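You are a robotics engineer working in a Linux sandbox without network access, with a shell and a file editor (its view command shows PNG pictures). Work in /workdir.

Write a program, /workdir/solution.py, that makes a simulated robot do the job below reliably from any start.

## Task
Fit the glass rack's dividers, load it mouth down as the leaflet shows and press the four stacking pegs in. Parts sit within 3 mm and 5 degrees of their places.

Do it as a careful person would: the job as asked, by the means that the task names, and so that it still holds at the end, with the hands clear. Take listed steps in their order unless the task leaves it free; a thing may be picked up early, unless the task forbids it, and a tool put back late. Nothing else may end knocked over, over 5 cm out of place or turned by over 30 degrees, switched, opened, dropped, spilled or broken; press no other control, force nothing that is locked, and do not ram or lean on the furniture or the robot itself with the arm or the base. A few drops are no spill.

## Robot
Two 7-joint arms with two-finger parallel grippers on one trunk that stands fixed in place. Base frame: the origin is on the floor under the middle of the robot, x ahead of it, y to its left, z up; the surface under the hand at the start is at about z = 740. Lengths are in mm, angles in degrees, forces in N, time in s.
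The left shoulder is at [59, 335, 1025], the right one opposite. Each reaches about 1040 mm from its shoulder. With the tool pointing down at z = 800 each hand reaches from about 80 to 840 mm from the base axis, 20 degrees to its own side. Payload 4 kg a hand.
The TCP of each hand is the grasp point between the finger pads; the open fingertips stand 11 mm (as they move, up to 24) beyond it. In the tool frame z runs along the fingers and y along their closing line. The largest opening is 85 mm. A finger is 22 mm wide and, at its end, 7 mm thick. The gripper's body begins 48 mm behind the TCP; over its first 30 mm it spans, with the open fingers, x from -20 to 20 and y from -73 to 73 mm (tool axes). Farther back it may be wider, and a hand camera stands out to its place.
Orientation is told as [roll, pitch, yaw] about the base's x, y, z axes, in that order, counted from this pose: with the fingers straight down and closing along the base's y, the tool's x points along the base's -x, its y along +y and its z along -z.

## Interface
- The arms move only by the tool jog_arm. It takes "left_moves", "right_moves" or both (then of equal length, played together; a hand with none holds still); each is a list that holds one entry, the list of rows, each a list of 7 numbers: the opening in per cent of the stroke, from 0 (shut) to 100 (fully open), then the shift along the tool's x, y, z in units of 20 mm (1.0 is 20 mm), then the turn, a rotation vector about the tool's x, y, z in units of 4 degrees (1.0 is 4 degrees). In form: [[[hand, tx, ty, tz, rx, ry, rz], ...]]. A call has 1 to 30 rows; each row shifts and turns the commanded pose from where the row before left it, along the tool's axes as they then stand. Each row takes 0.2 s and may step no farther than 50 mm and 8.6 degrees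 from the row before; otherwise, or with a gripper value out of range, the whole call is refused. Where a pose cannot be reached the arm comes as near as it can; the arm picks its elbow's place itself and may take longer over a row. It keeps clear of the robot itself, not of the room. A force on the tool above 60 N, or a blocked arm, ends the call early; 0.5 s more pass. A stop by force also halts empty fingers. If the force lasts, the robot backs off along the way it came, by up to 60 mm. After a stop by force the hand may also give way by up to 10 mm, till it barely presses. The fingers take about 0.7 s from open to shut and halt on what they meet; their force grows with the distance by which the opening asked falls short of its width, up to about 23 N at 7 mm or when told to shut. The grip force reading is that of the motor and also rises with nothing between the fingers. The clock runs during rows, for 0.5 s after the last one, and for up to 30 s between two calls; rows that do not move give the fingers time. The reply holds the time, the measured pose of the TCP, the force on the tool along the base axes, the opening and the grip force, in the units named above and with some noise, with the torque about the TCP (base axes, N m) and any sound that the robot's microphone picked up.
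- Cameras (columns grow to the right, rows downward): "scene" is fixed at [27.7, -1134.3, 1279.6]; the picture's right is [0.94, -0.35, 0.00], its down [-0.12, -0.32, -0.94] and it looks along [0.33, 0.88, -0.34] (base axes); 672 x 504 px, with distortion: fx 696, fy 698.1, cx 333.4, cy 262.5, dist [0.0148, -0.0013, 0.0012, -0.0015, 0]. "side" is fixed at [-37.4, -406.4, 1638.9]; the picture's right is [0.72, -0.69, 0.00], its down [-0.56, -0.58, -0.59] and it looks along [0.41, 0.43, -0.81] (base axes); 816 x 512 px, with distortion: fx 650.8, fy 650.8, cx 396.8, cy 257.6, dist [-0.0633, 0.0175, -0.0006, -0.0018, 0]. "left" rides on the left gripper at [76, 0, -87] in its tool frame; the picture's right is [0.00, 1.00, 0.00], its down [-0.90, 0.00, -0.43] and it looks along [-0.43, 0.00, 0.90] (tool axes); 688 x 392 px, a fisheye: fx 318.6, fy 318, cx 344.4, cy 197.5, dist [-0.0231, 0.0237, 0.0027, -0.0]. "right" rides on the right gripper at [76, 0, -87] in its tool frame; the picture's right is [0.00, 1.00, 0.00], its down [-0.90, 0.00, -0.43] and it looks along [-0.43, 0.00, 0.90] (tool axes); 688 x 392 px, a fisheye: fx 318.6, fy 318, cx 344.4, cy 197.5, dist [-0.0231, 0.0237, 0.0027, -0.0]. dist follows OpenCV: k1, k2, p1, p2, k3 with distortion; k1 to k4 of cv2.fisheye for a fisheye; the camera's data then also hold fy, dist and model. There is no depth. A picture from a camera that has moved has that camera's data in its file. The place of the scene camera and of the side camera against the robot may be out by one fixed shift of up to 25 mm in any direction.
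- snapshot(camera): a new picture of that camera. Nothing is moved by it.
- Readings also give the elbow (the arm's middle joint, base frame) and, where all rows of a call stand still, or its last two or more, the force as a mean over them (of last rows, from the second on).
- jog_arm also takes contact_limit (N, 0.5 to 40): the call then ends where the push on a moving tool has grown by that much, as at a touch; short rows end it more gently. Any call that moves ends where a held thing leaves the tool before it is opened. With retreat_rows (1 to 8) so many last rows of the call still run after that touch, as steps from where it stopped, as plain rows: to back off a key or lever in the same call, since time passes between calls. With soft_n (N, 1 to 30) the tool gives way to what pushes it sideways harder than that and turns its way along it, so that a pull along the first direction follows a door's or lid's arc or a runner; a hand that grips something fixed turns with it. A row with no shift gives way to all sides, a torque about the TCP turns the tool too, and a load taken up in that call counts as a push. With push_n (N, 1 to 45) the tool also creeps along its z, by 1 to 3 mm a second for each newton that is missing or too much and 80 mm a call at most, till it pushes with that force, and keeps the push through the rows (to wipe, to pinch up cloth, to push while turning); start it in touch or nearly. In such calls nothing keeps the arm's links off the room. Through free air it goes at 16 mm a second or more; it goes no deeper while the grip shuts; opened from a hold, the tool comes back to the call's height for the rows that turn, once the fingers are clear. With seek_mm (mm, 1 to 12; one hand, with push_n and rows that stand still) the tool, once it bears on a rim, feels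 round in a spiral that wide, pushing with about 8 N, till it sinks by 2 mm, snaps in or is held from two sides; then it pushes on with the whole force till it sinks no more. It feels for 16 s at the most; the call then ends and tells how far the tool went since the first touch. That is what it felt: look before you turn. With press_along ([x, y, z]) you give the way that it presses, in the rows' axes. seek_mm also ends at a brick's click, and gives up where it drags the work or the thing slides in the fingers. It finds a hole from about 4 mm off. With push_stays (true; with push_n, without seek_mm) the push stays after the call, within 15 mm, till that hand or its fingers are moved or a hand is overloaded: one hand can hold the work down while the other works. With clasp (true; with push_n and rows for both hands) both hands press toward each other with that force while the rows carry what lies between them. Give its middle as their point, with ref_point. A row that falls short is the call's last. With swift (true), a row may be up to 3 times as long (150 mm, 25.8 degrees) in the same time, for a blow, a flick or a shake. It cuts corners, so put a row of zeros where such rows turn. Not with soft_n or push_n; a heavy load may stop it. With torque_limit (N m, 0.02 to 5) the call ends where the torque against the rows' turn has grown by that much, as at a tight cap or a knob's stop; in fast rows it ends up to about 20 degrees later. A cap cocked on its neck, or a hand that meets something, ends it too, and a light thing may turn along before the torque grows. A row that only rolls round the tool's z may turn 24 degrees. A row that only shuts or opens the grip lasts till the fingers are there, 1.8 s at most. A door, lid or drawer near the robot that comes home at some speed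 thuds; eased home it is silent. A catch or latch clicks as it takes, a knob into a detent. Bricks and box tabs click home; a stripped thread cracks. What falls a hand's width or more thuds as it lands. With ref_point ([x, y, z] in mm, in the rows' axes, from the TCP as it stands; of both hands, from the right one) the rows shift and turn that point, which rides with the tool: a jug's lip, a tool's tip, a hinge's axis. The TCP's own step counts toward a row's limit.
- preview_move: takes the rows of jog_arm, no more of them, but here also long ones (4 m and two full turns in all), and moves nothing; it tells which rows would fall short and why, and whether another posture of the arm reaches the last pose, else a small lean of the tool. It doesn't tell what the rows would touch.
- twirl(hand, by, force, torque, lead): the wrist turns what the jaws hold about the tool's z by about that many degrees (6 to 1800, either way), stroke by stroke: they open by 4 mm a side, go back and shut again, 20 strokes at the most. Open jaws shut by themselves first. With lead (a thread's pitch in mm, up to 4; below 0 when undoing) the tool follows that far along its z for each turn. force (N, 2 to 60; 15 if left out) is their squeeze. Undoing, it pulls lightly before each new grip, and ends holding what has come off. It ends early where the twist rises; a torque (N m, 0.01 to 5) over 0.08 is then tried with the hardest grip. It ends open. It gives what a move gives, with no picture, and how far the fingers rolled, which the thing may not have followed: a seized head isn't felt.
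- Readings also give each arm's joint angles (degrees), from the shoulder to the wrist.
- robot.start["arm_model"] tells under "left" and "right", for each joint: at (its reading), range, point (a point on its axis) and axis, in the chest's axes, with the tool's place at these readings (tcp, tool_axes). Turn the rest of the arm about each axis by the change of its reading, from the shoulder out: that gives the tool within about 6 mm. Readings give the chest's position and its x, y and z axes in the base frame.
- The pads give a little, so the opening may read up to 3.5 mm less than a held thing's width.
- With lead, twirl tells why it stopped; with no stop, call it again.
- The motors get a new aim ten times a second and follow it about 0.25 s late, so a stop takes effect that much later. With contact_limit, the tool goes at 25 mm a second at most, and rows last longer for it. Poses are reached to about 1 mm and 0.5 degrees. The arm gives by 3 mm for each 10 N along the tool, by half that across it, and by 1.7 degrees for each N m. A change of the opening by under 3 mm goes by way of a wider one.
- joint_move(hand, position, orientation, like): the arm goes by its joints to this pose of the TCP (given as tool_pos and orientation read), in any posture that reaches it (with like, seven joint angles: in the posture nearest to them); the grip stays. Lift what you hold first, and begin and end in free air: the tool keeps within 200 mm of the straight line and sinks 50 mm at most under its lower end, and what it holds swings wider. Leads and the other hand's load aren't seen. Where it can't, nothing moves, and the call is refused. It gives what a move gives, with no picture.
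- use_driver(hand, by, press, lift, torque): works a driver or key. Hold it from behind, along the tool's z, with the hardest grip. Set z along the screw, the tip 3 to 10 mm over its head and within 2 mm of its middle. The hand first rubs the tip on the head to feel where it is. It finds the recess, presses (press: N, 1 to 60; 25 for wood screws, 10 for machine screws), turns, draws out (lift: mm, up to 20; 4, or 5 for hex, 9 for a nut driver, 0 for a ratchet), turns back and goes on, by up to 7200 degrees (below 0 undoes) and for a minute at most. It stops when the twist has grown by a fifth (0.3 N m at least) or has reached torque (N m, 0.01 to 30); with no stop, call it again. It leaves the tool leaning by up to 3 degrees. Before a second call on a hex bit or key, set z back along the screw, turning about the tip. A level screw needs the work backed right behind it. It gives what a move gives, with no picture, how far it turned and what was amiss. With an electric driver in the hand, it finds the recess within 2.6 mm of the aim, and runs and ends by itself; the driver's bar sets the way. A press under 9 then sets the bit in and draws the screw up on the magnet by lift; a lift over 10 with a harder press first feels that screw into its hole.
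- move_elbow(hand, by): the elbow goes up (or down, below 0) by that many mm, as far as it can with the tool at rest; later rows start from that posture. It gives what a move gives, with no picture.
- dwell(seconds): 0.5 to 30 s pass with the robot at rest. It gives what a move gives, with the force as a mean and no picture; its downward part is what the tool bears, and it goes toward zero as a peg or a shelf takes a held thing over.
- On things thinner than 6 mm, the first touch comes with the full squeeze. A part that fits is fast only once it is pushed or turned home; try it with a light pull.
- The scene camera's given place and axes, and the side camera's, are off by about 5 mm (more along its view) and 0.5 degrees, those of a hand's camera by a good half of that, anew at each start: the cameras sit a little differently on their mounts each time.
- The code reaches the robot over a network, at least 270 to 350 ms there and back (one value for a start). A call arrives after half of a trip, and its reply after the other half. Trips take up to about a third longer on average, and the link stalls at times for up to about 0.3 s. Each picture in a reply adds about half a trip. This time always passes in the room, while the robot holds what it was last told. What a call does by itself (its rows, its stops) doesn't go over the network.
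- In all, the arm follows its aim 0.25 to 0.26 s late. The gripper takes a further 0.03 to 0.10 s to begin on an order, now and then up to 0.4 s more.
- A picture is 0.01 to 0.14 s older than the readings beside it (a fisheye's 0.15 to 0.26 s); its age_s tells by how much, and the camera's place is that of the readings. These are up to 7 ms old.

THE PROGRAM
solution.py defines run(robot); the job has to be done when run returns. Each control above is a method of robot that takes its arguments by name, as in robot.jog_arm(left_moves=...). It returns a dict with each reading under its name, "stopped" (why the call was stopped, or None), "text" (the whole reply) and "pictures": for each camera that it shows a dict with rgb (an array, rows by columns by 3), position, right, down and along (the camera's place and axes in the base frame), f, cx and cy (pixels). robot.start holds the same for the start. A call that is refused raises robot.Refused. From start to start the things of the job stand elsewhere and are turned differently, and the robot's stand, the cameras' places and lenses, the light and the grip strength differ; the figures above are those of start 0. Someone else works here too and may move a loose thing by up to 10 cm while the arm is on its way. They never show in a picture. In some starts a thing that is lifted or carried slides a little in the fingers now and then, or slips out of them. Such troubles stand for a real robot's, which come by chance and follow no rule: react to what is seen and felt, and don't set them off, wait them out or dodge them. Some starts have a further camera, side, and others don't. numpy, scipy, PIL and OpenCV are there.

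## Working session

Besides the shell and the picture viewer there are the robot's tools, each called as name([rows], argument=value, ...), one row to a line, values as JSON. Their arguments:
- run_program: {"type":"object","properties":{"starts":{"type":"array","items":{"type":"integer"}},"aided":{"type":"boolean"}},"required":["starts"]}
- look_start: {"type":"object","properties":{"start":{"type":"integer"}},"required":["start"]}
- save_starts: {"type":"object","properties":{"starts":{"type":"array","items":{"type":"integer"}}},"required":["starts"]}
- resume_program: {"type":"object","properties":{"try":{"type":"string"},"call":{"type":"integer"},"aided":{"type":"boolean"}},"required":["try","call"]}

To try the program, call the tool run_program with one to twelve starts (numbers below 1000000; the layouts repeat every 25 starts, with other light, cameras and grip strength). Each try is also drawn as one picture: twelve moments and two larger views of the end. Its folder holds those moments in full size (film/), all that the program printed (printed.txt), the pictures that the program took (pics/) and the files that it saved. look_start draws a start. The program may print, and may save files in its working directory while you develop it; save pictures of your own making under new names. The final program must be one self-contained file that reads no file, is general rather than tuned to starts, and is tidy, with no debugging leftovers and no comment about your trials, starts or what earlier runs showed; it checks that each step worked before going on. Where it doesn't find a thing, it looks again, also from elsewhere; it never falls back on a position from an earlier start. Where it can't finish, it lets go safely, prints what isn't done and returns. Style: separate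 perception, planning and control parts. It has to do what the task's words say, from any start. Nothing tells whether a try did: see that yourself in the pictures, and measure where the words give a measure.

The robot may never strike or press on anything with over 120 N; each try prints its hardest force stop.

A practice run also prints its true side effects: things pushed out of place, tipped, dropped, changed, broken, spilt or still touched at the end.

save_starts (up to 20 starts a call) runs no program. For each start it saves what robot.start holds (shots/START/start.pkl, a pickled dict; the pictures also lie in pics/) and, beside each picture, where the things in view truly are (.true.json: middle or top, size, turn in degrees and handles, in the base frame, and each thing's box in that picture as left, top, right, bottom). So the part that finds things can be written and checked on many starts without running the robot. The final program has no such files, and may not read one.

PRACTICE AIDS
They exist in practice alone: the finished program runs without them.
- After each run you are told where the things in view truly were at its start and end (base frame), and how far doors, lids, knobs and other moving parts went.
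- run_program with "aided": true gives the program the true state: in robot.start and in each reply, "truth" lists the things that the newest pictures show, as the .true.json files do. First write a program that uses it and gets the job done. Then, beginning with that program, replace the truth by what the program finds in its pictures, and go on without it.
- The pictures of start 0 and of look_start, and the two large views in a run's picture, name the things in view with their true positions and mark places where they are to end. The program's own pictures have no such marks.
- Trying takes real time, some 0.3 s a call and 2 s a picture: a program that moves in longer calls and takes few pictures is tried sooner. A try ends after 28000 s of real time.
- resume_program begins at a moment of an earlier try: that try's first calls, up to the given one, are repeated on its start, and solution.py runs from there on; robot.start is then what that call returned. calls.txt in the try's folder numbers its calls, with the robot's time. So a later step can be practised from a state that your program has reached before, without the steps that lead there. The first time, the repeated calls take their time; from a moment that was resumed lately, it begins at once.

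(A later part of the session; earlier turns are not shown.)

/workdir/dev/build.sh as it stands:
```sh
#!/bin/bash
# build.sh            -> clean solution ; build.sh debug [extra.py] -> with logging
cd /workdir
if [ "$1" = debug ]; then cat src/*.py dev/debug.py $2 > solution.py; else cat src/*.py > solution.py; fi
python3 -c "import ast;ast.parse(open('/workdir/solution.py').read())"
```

```bash
cd /workdir; for s in 0 2 3 5 6 7 8 9; do echo "== $s"; grep -nE '^!!|RELAY|^END|Traceback' runs/014_start$s/log.txt | grep -vE "no route|untwist" | sed 's/ ([0-9.]*s)//; s/!! //' | cut -c1-135 | head -17; done
```

```text
== 0
58:TUMBLED peg [273.4 490.8 767.6] ax[  6.   1. 100.] x[-40.  91.   2.] fit 0.72
59:EXAMINED [208.8 250.2 767.6] t0 f0.75 | [322.7 226.4 754. ] t89 f0.79 | [559.5 315.  771.6] t0 f0.66 | [273.4 490.6 767.6] t3 f0.62
75:FORCED DROP row 5 [422.7 261.  870.1]
77:SETBACK in put_in : the blue divider slipped out of the fingers
82:FOUND blue [420.5 273.1 771. ] tilt 0 fit 0.99
124:FORCED DROP row 8 [489.5 175.6 866.4]
126:SETBACK in put_in : the blue divider slipped out of the fingers
136:TUMBLED blue [496.  209.1 778.8] ax[  1.   7. 100.] x[  2. 100.  -7.] fit 0.82
137:EXAMINED [495.9 209.1 778.4] t4 f0.79
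204:FORCED DROP row 7 [452.5 210.1 875.6]
206:SETBACK in put_in : the yellow divider slipped out of the fingers
211:FOUND yellow [459.7 230.  771.1] tilt 0 fit 1.00
240:END 4
== 2
54:FORCED DROP row 11 [542.6 171.1 870.1]
56:SETBACK in put_in : the blue divider slipped out of the fingers
66:FOUND blue [536.8 209.6 767. ] tilt 1 fit 0.58
105:FORCED DROP row 8 [588.3 276.4 870.2]
107:SETBACK in put_in : the blue divider slipped out of the fingers
112:FOUND blue [591.4 312.9 771.1] tilt 1 fit 0.99
113:SETBACK in choose_fetch : no blue divider was found where a hand can take it
127:TUMBLED blue [590.6 313.2 772. ] ax[ -0.   0. 100.] x[  -1. -100.    0.] fit 0.87
128:EXAMINED [590.6 313.1 771.7] t0 f0.90
130:SETBACK in choose_fetch : no blue divider was found where a hand can take it
144:TUMBLED blue [589.5 313.  771.3] ax[  5.   0. 100.] x[  1. 100.  -0.] fit 0.85
145:EXAMINED [590.2 312.9 771.5] t1 f0.89
147:SETBACK in choose_fetch : no blue divider was found where a hand can take it
160:TUMBLED blue [590.3 313.2 771.7] ax[  1.   1. 100.] x[  -1. -100.    1.] fit 0.86
161:EXAMINED [590.3 313.2 771.6] t1 f0.86
163:SETBACK in choose_fetch : no blue divider was found where a hand can take it
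178:TUMBLED blue [715.6 117.9 806.8] ax[-78.  54.  31.] x[ 22.  71. -67.] fit 0.00
== 3
52:FORCED DROP row 7 [488.7 301.3 870.2]
54:SETBACK in put_in : the blue divider slipped out of the fingers
59:FOUND blue [481.7 330.2 771. ] tilt 0 fit 1.00
126:FORCED DROP row 7 [439.4 288.  869.8]
128:SETBACK in put_in : the yellow divider slipped out of the fingers
133:FOUND yellow [437.9 324.2 771.2] tilt 1 fit 0.99
172:FORCED DROP row 6 [525.7 300.5 846. ]
174:SETBACK in put_in : the yellow divider slipped out of the fingers
184:TUMBLED yellow [537.8 355.2 772.5] ax[ -0.   0. 100.] x[  -3. -100.    0.] fit 0.90
185:EXAMINED [537.8 355.2 772.2] t0 f0.90
199:SETBACK in put_in : the yellow divider slipped out of the fingers
210:FOUND yellow [538.  354.4 771. ] tilt 0 fit 1.00
241:END 4
== 5
54:FORCED DROP row 10 [594.1 128.4 870.7]
56:SETBACK in put_in : the blue divider slipped out of the fingers
69:TUMBLED blue [614.2 113.6 793. ] ax[85. 22. 48.] x[  4. -93.  36.] fit 0.95
70:EXAMINED [693.  250.2 771.1] t0 f0.92 | [614.2 113.6 793. ] t61 f0.95
72:RELAY PLAN left blue at [614.2 113.6 793. ] tilt 61 cost 86.2 skew 0 open 75 tool [610.1  42.9 832.6] [-17.8 -32.2  98.2] end None N
84:HANDOVERS 8 (array([-45.4,  27. ,  -6.9]), array([ 43.2,   4.3, -22.8]), array([17. , -0. , 52.4]))
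137:FORCED DROP row 8 [643.8 147.1 874.9]
139:SETBACK in put_in : the blue divider slipped out of the fingers
150:TUMBLED blue [587.  146.5 761.9] ax[-94. -33.  -3.] x[ 33. -93. -16.] fit 0.94
151:EXAMINED [587.  146.5 762. ] t92 f0.94
153:LOST peg [569.3  93.9 767.4]
154:FOUND peg [539.5  83.2 749.9] tilt 93 fit 0.58
156:RELAY PLAN left blue at [587.  146.5 762. ] tilt 92 cost 96.8 skew 0 open 65 tool [580.8 162.  783.6] [  9.4   1.4 109.7] end None 
160:LOST peg [539.5  83.2 749.9]
161:FOUND peg [538.5  84.6 750.1] tilt 93 fit 0.47
168:SETBACK in fetch : the fingers did not close on the blue divider
183:TUMBLED blue [559.3 144.  761.3] ax[-100.   -6.   -2.] x[  6. -98. -17.] fit 0.95
== 6
89:FORCED DROP row 5 [618.1 330.  876.6]
91:SETBACK in put_in : the blue divider slipped out of the fingers
101:TUMBLED blue [629.6 344.  771.6] ax[ -0.   1. 100.] x[  -0. -100.    1.] fit 0.87
102:EXAMINED [629.7 344.  771.5] t0 f0.87
119:SETBACK in put_in : the blue divider slipped out of the fingers
133:TUMBLED blue [629.3 344.7 771.4] ax[ -0.   1. 100.] x[  -0. -100.    1.] fit 0.87
134:EXAMINED [551.9  38.5 773.1] t0 f0.98
136:SETBACK in choose_fetch : no blue divider was found where a hand can take it
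145:FOUND blue [630. 347. 771.] tilt 0 fit 0.89
186:FORCED DROP row 6 [552.3 300.4 869.8]
188:SETBACK in put_in : the yellow divider slipped out of the fingers
198:TUMBLED yellow [556.9 308.8 758.9] ax[ 87. -14.  48.] x[-16. -99.  -0.] fit 0.91
199:EXAMINED [463.8 344.6 771.3] t0 f0.89 | [556.9 308.8 758.9] t62 f0.91
228:SETBACK in choose_fetch : no yellow divider was found where a hand can take it
239:TUMBLED yellow [556.8 309.2 758.7] ax[ 87. -14.  48.] x[16. 99. -0.] fit 0.96
240:EXAMINED [556.8 309.2 758.7] t61 f0.96
242:SETBACK in choose_fetch : no yellow divider was found where a hand can take it
== 7
54:FORCED DROP row 5 [493.2 223.5 870.6]
56:SETBACK in put_in : the blue divider slipped out of the fingers
66:TUMBLED blue [519.6 246.3 771.8] ax[ -0.  -0. 100.] x[  -0. -100.   -0.] fit 0.95
67:EXAMINED [630.2 245.8 771.2] t0 f0.89 | [519.6 246.3 771.6] t0 f0.96
110:FORCED DROP row 10 [531.  128.7 873.5]
112:SETBACK in put_in : the blue divider slipped out of the fingers
122:TUMBLED blue [537.2 123.7 781. ] ax[ -0.  10. 100.] x[ 14. -99.  10.] fit 0.90
123:EXAMINED [537.1 123.7 780.9] t6 f0.90
135:SETBACK in put_in : the blue divider slipped out of the fingers
152:TUMBLED blue [551.9 126.2 768.3] ax[85.  8. 51.] x[-4. 99. -9.] fit 0.96
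153:EXAMINED [551.9 126.2 768.3] t59 f0.96
155:SETBACK in choose_fetch : no blue divider was found where a hand can take it
169:TUMBLED blue [551.8 126.1 768.7] ax[85.  8. 52.] x[  4. -99.   9.] fit 0.88
170:EXAMINED [551.8 126.1 768.7] t59 f0.89
172:SETBACK in choose_fetch : no blue divider was found where a hand can take it
186:TUMBLED blue [551.8 126.1 768.7] ax[85.  8. 52.] x[-4. 99. -9.] fit 0.91
187:EXAMINED [551.8 126.1 768.7] t59 f0.92
== 8
57:FORCED DROP row 11 [500.9 235.8 871.1]
59:SETBACK in put_in : the blue divider slipped out of the fingers
70:TUMBLED blue [533.1 226.2 786.3] ax[100.  -9.  -3.] x[ -7. -91.  41.] fit 0.96
71:EXAMINED [630.3 396.1 771.2] t0 f0.88 | [533.1 226.2 786.3] t92 f0.96
73:RELAY PLAN left blue at [533.1 226.2 786.3] tilt 92 cost 80.8 skew 0 open 75 tool [535.3 249.9 790.3] [-24.1   3.7  85.2] end None N
85:HANDOVERS 8 (array([-37.7,  12.9,  17.9]), array([53.5, 24.8, -1.4]), array([52. , -0. , 52.4]))
141:FORCED DROP row 8 [567.9 296.4 875.5]
143:SETBACK in put_in : the blue divider slipped out of the fingers
153:TUMBLED blue [587.3 313.1 776. ] ax[-41.   8.  91.] x[  3. 100.  -7.] fit 0.94
154:EXAMINED [587.3 313.1 776. ] t24 f0.94
198:SETBACK in put_in : the yellow divider slipped out of the fingers
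203:FOUND yellow [465.1 395.6 771. ] tilt 0 fit 1.00
244:FORCED DROP row 6 [547.5 321.6 853.2]
246:SETBACK in put_in : the yellow divider slipped out of the fingers
257:TUMBLED yellow [542.5 329.8 760.2] ax[-94.  -2.  33.] x[   4. -100.    6.] fit 0.98
258:EXAMINED [542.5 329.8 760.2] t70 f0.98
261:RELAY PLAN left yellow at [542.5 329.8 760.2] tilt 70 cost 72.4 skew 0 open 75 tool [546.5 386.  774.3] [ -4.2  19.4 271.7] end Non
== 9
53:FORCED DROP row 8 [561.3 272.4 871.4]
55:SETBACK in put_in : the blue divider slipped out of the fingers
65:TUMBLED blue [538.7 285.3 763.5] ax[-89.   4.  46.] x[  -1. -100.    6.] fit 0.96
66:EXAMINED [680.1 345.9 771. ] t0 f0.90 | [538.7 285.3 763.5] t62 f0.97
69:RELAY PLAN left blue at [538.7 285.2 763.4] tilt 62 cost 89.4 skew 0 open 75 tool [544.6 231.  778.8] [-3.2 27.8 88.7] end None None
81:HANDOVERS 8 (array([-45.2,  19.4, 176.7]), array([ 44. ,   4.7, -15.8]), array([-10. ,   0. ,  52.4]))
135:FORCED DROP row 9 [606.7 227.6 875.3]
137:SETBACK in put_in : the blue divider slipped out of the fingers
148:TUMBLED blue [579.7 250.3 776.6] ax[-100.   -0.    2.] x[  1. -95.  32.] fit 0.97
149:EXAMINED [579.7 250.3 776.6] t89 f0.97
152:RELAY PLAN left blue at [579.7 250.3 776.6] tilt 89 cost 100.1 skew 0 open 75 tool [580.5 204.  811.6] [-18.4   1.1  90.3] end None
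164:HANDOVERS 8 (array([-36.8,   1.9, 178.7]), array([53.2, -0.9, -2.1]), array([ 0. ,  0. , 52.4]))
217:FORCED DROP row 9 [519.4 253.4 854.7]
219:SETBACK in put_in : the yellow divider slipped out of the fingers
229:TUMBLED yellow [489.9 260.1 764. ] ax[-55. -82. -14.] x[-84.  54.   6.] fit 0.97
230:EXAMINED [624.8 345.5 771.1] t0 f0.89 | [489.9 260.1 764. ] t98 f0.97
233:RELAY PLAN left yellow at [489.9 260.1 764. ] tilt 98 cost 82.3 skew 0 open 75 tool [422.5 300.8 787.4] [  8.8  -1.5 146.7] end Non
```

```bash
cd /workdir; ls; wc -l src/*.py dev/*; cat dev/build.sh; cat src/00_head.py
```

```text
dev
pics
runs
shots
solution.py
src
start0
   332 src/00_head.py
   158 src/10_camera.py
   193 src/20_rack.py
   373 src/30_parts.py
    68 src/35_leaflet.py
   169 src/40_scene.py
   422 src/50_plan.py
   192 src/60_arm.py
   582 src/70_job.py
     5 dev/build.sh
    27 dev/cal007.pkl
    46 dev/cam.py
    81 dev/debug.py
    12 dev/drift.py
    34 dev/drops.py
    15 dev/e1.py
    33 dev/e2.py
    46 dev/e3.py
    30 dev/e4.py
    19 dev/e5.py
    15 dev/e6.py
    13 dev/e7.py
     4 dev/ev.sh
    43 dev/lib0.py
    63 dev/load.py
    16 dev/mont.py
     9 dev/plot.py
     9 dev/sub.py
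  3009 total
#!/bin/bash
# build.sh            -> clean solution ; build.sh debug [extra.py] -> with logging
cd /workdir
if [ "$1" = debug ]; then cat src/*.py dev/debug.py $2 > solution.py; else cat src/*.py > solution.py; fi
python3 -c "import ast;ast.parse(open('/workdir/solution.py').read())"
"""Fit a glass rack's dividers, load its glasses mouth down and press its stacking pegs in.

Lengths are in mm and angles in degrees, in the robot's base frame unless a name says otherwise.
The file has four parts: what is known of the parts and the hand, perception, planning, control.
"""
import itertools
from contextlib import suppress
from dataclasses import dataclass
from functools import cached_property, lru_cache

import cv2
import numpy as np
from scipy.optimize import least_squares
from scipy.spatial.distance import cdist
from scipy.spatial.transform import Rotation

# ======================================================================================
# The parts, the hand and small geometric helpers
# ======================================================================================

TABLE = 740.0
TRAY = 4.0
TRAY_RIM = 13.0
TRAY_HALF = (165.0, 135.0)
TRAY_SLOTS = (-40.0, 15.0, 70.0, 125.0)
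CLIP_TOP = 25.0

# The rack's own frame: the origin is under its middle, x points away from the red tag, z up.
RACK_INNER = 97.7
RACK_OUTER = 104.2
RACK_FLOOR = 6.0
RACK_WALL = 60.1
RACK_TOP = 60.3
RACK_HALF = 118.2
POST = 108.0
POST_HOLE = 5.1
GUIDE = 33.0
CELL = 66.0
TAG_HALF = 40.0

DIVIDER_HALF = 96.5
DIVIDER_THICK = 3.2
DIVIDER_HEIGHT = 54.0
DIVIDER_CHAMFER = 2.8
DIVIDER_HOLES = np.arange(-4, 5) * 21.3
DIVIDER_HOLE_ROW = {"blue": 15.5, "yellow": 38.5}

# Outlines of the round parts as (height over the lower end, radius); glasses stand mouth down.
OUTLINE = {
    "clear": ((0.0, 26.1), (84.0, 21.0), (88.0, 19.0)),
    "green": ((0.0, 26.6), (78.2, 20.5), (82.3, 18.7)),
    "brass": ((0.0, 24.0), (72.5, 21.8), (76.0, 20.6)),
    "peg": ((0.0, 3.6), (1.5, 4.8), (14.0, 4.8), (14.0, 9.5), (50.5, 9.5), (55.0, 6.3)),
}
PIN = 14.0

# The leaflet's page: x to the reader's right from its middle, y up its slope from the table.
PAGE_HALF = 210.0
PAGE_FOOT, PAGE_TOP = 8.0, 307.0
PAGE_SLOPE = 60.0
PAGE_PLAN = (100.2, 51.0)
PAGE_CELL = 19.3

GLASSES = ("clear", "green", "brass")
DIVIDERS = ("blue", "yellow")
COUNT = {"blue": 2, "yellow": 2, "clear": 3, "green": 3, "brass": 3, "peg": 4}
NAMES = {"blue": "blue divider", "yellow": "yellow divider", "clear": "tasting glass",
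         "green": "green beaker", "brass": "brass measure", "peg": "stacking peg"}
HUES = {"peg": (10, 28), "brass": (36, 60), "yellow": (36, 60), "green": (125, 155), "blue": (210, 232), "clear": None}

EX, EY, EZ = np.eye(3)
TOOL_DOWN = np.diag([-1.0, 1.0, -1.0])
CAMERA_ON_TOOL = np.array([76.0, 0.0, -87.0])
STROKE = 85.0


def unit(v):
    v = np.asarray(v, float)
    return v / np.maximum(np.linalg.norm(v, axis=-1, keepdims=True), 1e-12)


def turn(axis, degrees):
    return Rotation.from_rotvec(unit(axis) * degrees, degrees=True).as_matrix()


def from_rotvec(degrees):
    return Rotation.from_rotvec(degrees, degrees=True).as_matrix()


def to_rotvec(matrix):
    return Rotation.from_matrix(matrix).as_rotvec(degrees=True)


def wrap(degrees, period=360.0):
    return (degrees + period / 2) % period - period / 2


def heading(v):
    return float(np.degrees(np.arctan2(v[1], v[0])))


def angle_between(a, b):
    return float(np.degrees(np.arccos(np.clip(unit(a) @ unit(b), -1, 1))))


def tool_axes(yaw, lean=0.0):
    """The tool pointing down, turned by yaw; with lean its fingers tip away from its camera."""
    return turn(EZ, yaw) @ turn(EY, -lean) @ TOOL_DOWN


def axes_around(z):
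    """Right-handed axes whose third one is z; where z leans, the second one is level."""
    z = unit(z)
    y = unit(np.cross(z, EZ if abs(z[2]) < 0.99 else EX))
    return np.column_stack([np.cross(y, z), y, z])


@dataclass
class Pose:
    p: np.ndarray
    R: np.ndarray

    def __matmul__(self, other):
        return Pose(self.p + self.R @ other.p, self.R @ other.R)

    def inverse(self):
        return Pose(-self.R.T @ self.p, self.R.T)

    def apply(self, points):
        return np.asarray(points, float) @ self.R.T + self.p

    def local(self, points):
        return (np.asarray(points, float) - self.p) @ self.R

    def shifted(self, by):
        return Pose(self.p + np.asarray(by, float), self.R)

    def near(self, other, mm, degrees):
        return np.linalg.norm(self.p - other.p) <= mm and np.linalg.norm(to_rotvec(self.R.T @ other.R)) <= degrees

    @property
    def yaw(self):
        return heading(self.R[:, 0])


def level_pose(x, y, z, yaw):
    return Pose(np.array([x, y, z], float), turn(EZ, yaw))


@dataclass(eq=False)
class Part:
    """A divider, glass or peg. Its frame: the origin at its lower end, z up as it is to sit, x along a divider."""
    kind: str
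    pose: Pose
    fit: float = 0.0

    @property
    def axis(self):
        return self.pose.R[:, 2]

    @property
    def height(self):
        return height_of(self.kind)

    @property
    def middle(self):
        return self.pose.apply([0, 0, self.height / 2])

    @property
    def tilt(self):
        return angle_between(self.axis, EZ)

    @property
    def block(self):
        return Block.spanning(self.pose, (-DIVIDER_HALF, DIVIDER_HALF), (-DIVIDER_THICK / 2, DIVIDER_THICK / 2),
                              (0, DIVIDER_HEIGHT))

    def upended(self):
        return Part(self.kind, self.pose @ Pose(self.height * EZ, turn(EX, 180)), self.fit)

    def surface(self):
        """Points spread over its skin."""
        if self.kind in DIVIDERS:
            return self.pose.apply(box_corners(np.linspace(-DIVIDER_HALF, DIVIDER_HALF, 25), (0,),
                                               np.linspace(0, DIVIDER_HEIGHT, 4)))
        heights = np.linspace(0, self.height, 7)
        return self.pose.apply(np.vstack([circle(12) * radius_of(self.kind, h) + h * EZ for h in heights]))

    def distance(self, points):
        if self.kind in DIVIDERS:
            return self.block.distance(points)
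        q = self.pose.local(points)
        beside = np.hypot(q[..., 0], q[..., 1]) - radius_of(self.kind, q[..., 2])
        beyond = np.abs(q[..., 2] - self.height / 2) - self.height / 2
        return np.hypot(np.maximum(beside, 0), np.maximum(beyond, 0)) + np.minimum(np.maximum(beside, beyond), 0)


@dataclass(eq=False)
class Block:
    pose: Pose
    half: np.ndarray

    @staticmethod
    def spanning(frame, *spans):
        return Block(Pose(frame.apply(np.mean(spans, axis=1)), frame.R), np.ptp(spans, axis=1) / 2)

    def distance(self, points):
        q = np.abs(self.pose.local(points)) - self.half
        return np.linalg.norm(np.maximum(q, 0), axis=-1) + np.minimum(q.max(axis=-1), 0)


@dataclass(eq=False)
class Leaflet:
    """The leaflet on its stand. Its frame: the origin under the middle of its foot, x away from the reader."""
    pose: Pose

    @property
    def page(self):
        slope = turn(EY, -PAGE_SLOPE) @ EX
        return self.pose @ Pose(np.zeros(3), np.column_stack([-EY, slope, np.cross(-EY, slope)]))

    def distance(self, points):
        q, top = self.pose.local(points), PAGE_TOP * turn(EY, -PAGE_SLOPE) @ EX
        return np.maximum.reduce([self.page.local(points)[..., 2], np.abs(q[..., 1]) - PAGE_HALF, -q[..., 0],
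                                  q[..., 0] - top[0] - 10, q[..., 2] - top[2]]) - 3


def rack_blocks(rack):
    post = (2 * POST - RACK_HALF, RACK_HALF)
    blocks = [Block.spanning(rack, (-RACK_INNER, RACK_INNER), (-RACK_INNER, RACK_INNER), (0, RACK_FLOOR))]
    for quarter in range(4):
        frame = rack @ level_pose(0, 0, 0, 90 * quarter)
        blocks += [Block.spanning(frame, (RACK_INNER, RACK_OUTER), (-POST, POST), (0, RACK_WALL)),
                   Block.spanning(frame, post, post, (0, RACK_TOP))]
    return blocks


def tray_blocks(tray, fitted):
    """A tray's rim; the dividers' tray is also fitted with clips for them and a row of sockets."""
    x, y = TRAY_HALF
    spans = [((side * x - 2 - 2 * side, side * x + 2 - 2 * side), (-y, y), (0, TRAY_RIM)) for side in (1, -1)]
    spans += [((-x, x), (side * y - 2 - 2 * side, side * y + 2 - 2 * side), (0, TRAY_RIM)) for side in (1, -1)]
    if fitted:
        spans += [((x - 4.5, x + 4.5), (y - 7, y + 7), (0, CLIP_TOP - 1)) for x in TRAY_SLOTS for y in (-70, 70)]
        spans += [((-117.5, -102.5), (y - 7.5, y + 7.5), (0, 19)) for y in (-90, -30, 30, 90)]
    return [Block.spanning(tray, *span) for span in spans]


def clearance(obstacles, points, radii=0.0, enough=30.0):
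    """The least gap between balls at these points and the obstacles, as far as it is under enough."""
    middle = (points.min(axis=0) + points.max(axis=0)) / 2
    extent = np.max(np.linalg.norm(points - middle, axis=1) + radii)
    for obstacle in obstacles:
        if obstacle.distance(middle) - extent < enough:
            enough = min(enough, float(np.min(obstacle.distance(points) - radii)))
    return enough


def height_of(kind):
    return DIVIDER_HEIGHT if kind in DIVIDERS else OUTLINE[kind][-1][0]


def radius_of(kind, height):
    return np.interp(height, *zip(*OUTLINE[kind]))


def grip_width(kind, in_hand):
    """How wide a part is between the fingers that hold it in this way."""
    if abs(in_hand.R[1, 2]) > 0.7:
        return height_of(kind)
    return DIVIDER_THICK if kind in DIVIDERS else 19.0 if kind == "peg" else 45.0


def circle(count):
    angles = np.arange(count) * 2 * np.pi / count
    return np.column_stack([np.cos(angles), np.sin(angles), 0 * angles])


def box_corners(xs, ys, zs):
    return np.array(list(itertools.product(xs, ys, zs)), float)


def finger_joint(opening):
    """Where a finger's inner joint stands in the tool's y and z at this opening."""
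    y = opening / 2 + 7.5
    return y, -77.5 + np.sqrt(57.5 ** 2 - (y - 13.2) ** 2)


def fingertip(opening):
    """How far the fingertips stand beyond the TCP at this opening."""
    return finger_joint(opening)[1] + 44.5


def finger_parts(opening):
    """The corners of the convex pieces of both fingers and the palm, in the tool's frame."""
    y, z = finger_joint(opening)
    gap = opening / 2
    swing = np.radians(38.4 - 45.8 * opening / STROKE)
    crank = 30.6 + 31.8 * np.cos(swing), -83.5 + 31.8 * np.sin(swing)

    def link(half, a, b, radius=6.0):
        return np.vstack([box_corners((-half, half), (c[0] - radius, c[0] + radius),
                                      (c[1] - radius, c[1] + radius)) for c in (a, b)])

    finger = [box_corners((-11, 11), (gap, gap + 7), (z + 7, z + 44.5)),
              np.vstack([box_corners((-8, 8), (gap + 7, gap + 13), (z + 37,)),
                         box_corners((-8, 8), (gap + 7, gap + 17), (z + 5,))]),
              link(13.5, (y, z), (y + 18, z - 6.5)),
              link(19.5, (13.2, -77.5), (y, z)),
              link(8.0, crank, (y + 18, z - 6.5))]
    palm = box_corners((-20, 20), (-42, 42), (-95, -68))
    return finger + [part * [1, -1, 1] for part in finger] + [palm]


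def body_balls():
    """The hand behind its fingers, with its camera and wrist, as balls (x, y, z, radius) in the tool's frame."""
    wrist = [(0, 0, z, 46) for z in np.arange(-125.0, -340, -25)]
    camera = [(x, y, -102, 21) for x in (45, 66, 86) for y in (-10, 10)]
    housing = [(45, y, -195, 32) for y in (-25, 0, 25)]
    return np.array(wrist + camera + housing, float)


@lru_cache(maxsize=None)
def hand_balls(opening):
    """The whole hand at this opening, as balls (x, y, z, radius) in the tool's frame."""
    shares = np.linspace(0, 1, 7)[:, None]
    points = np.vstack([a + shares * (b - a) for part in finger_parts(opening)
                        for a, b in itertools.combinations(part, 2)])
    points = points[np.argsort(-np.abs(points) @ (1, 1, 0), kind="stable")]
    cell = np.where(points[:, 2:] > -20, 3.0, 9.0)
    points = points[np.unique(np.hstack([np.floor(points / cell), cell]), axis=0, return_index=True)[1]]
    return np.vstack([np.column_stack([points, np.zeros(len(points))]), body_balls()])
```

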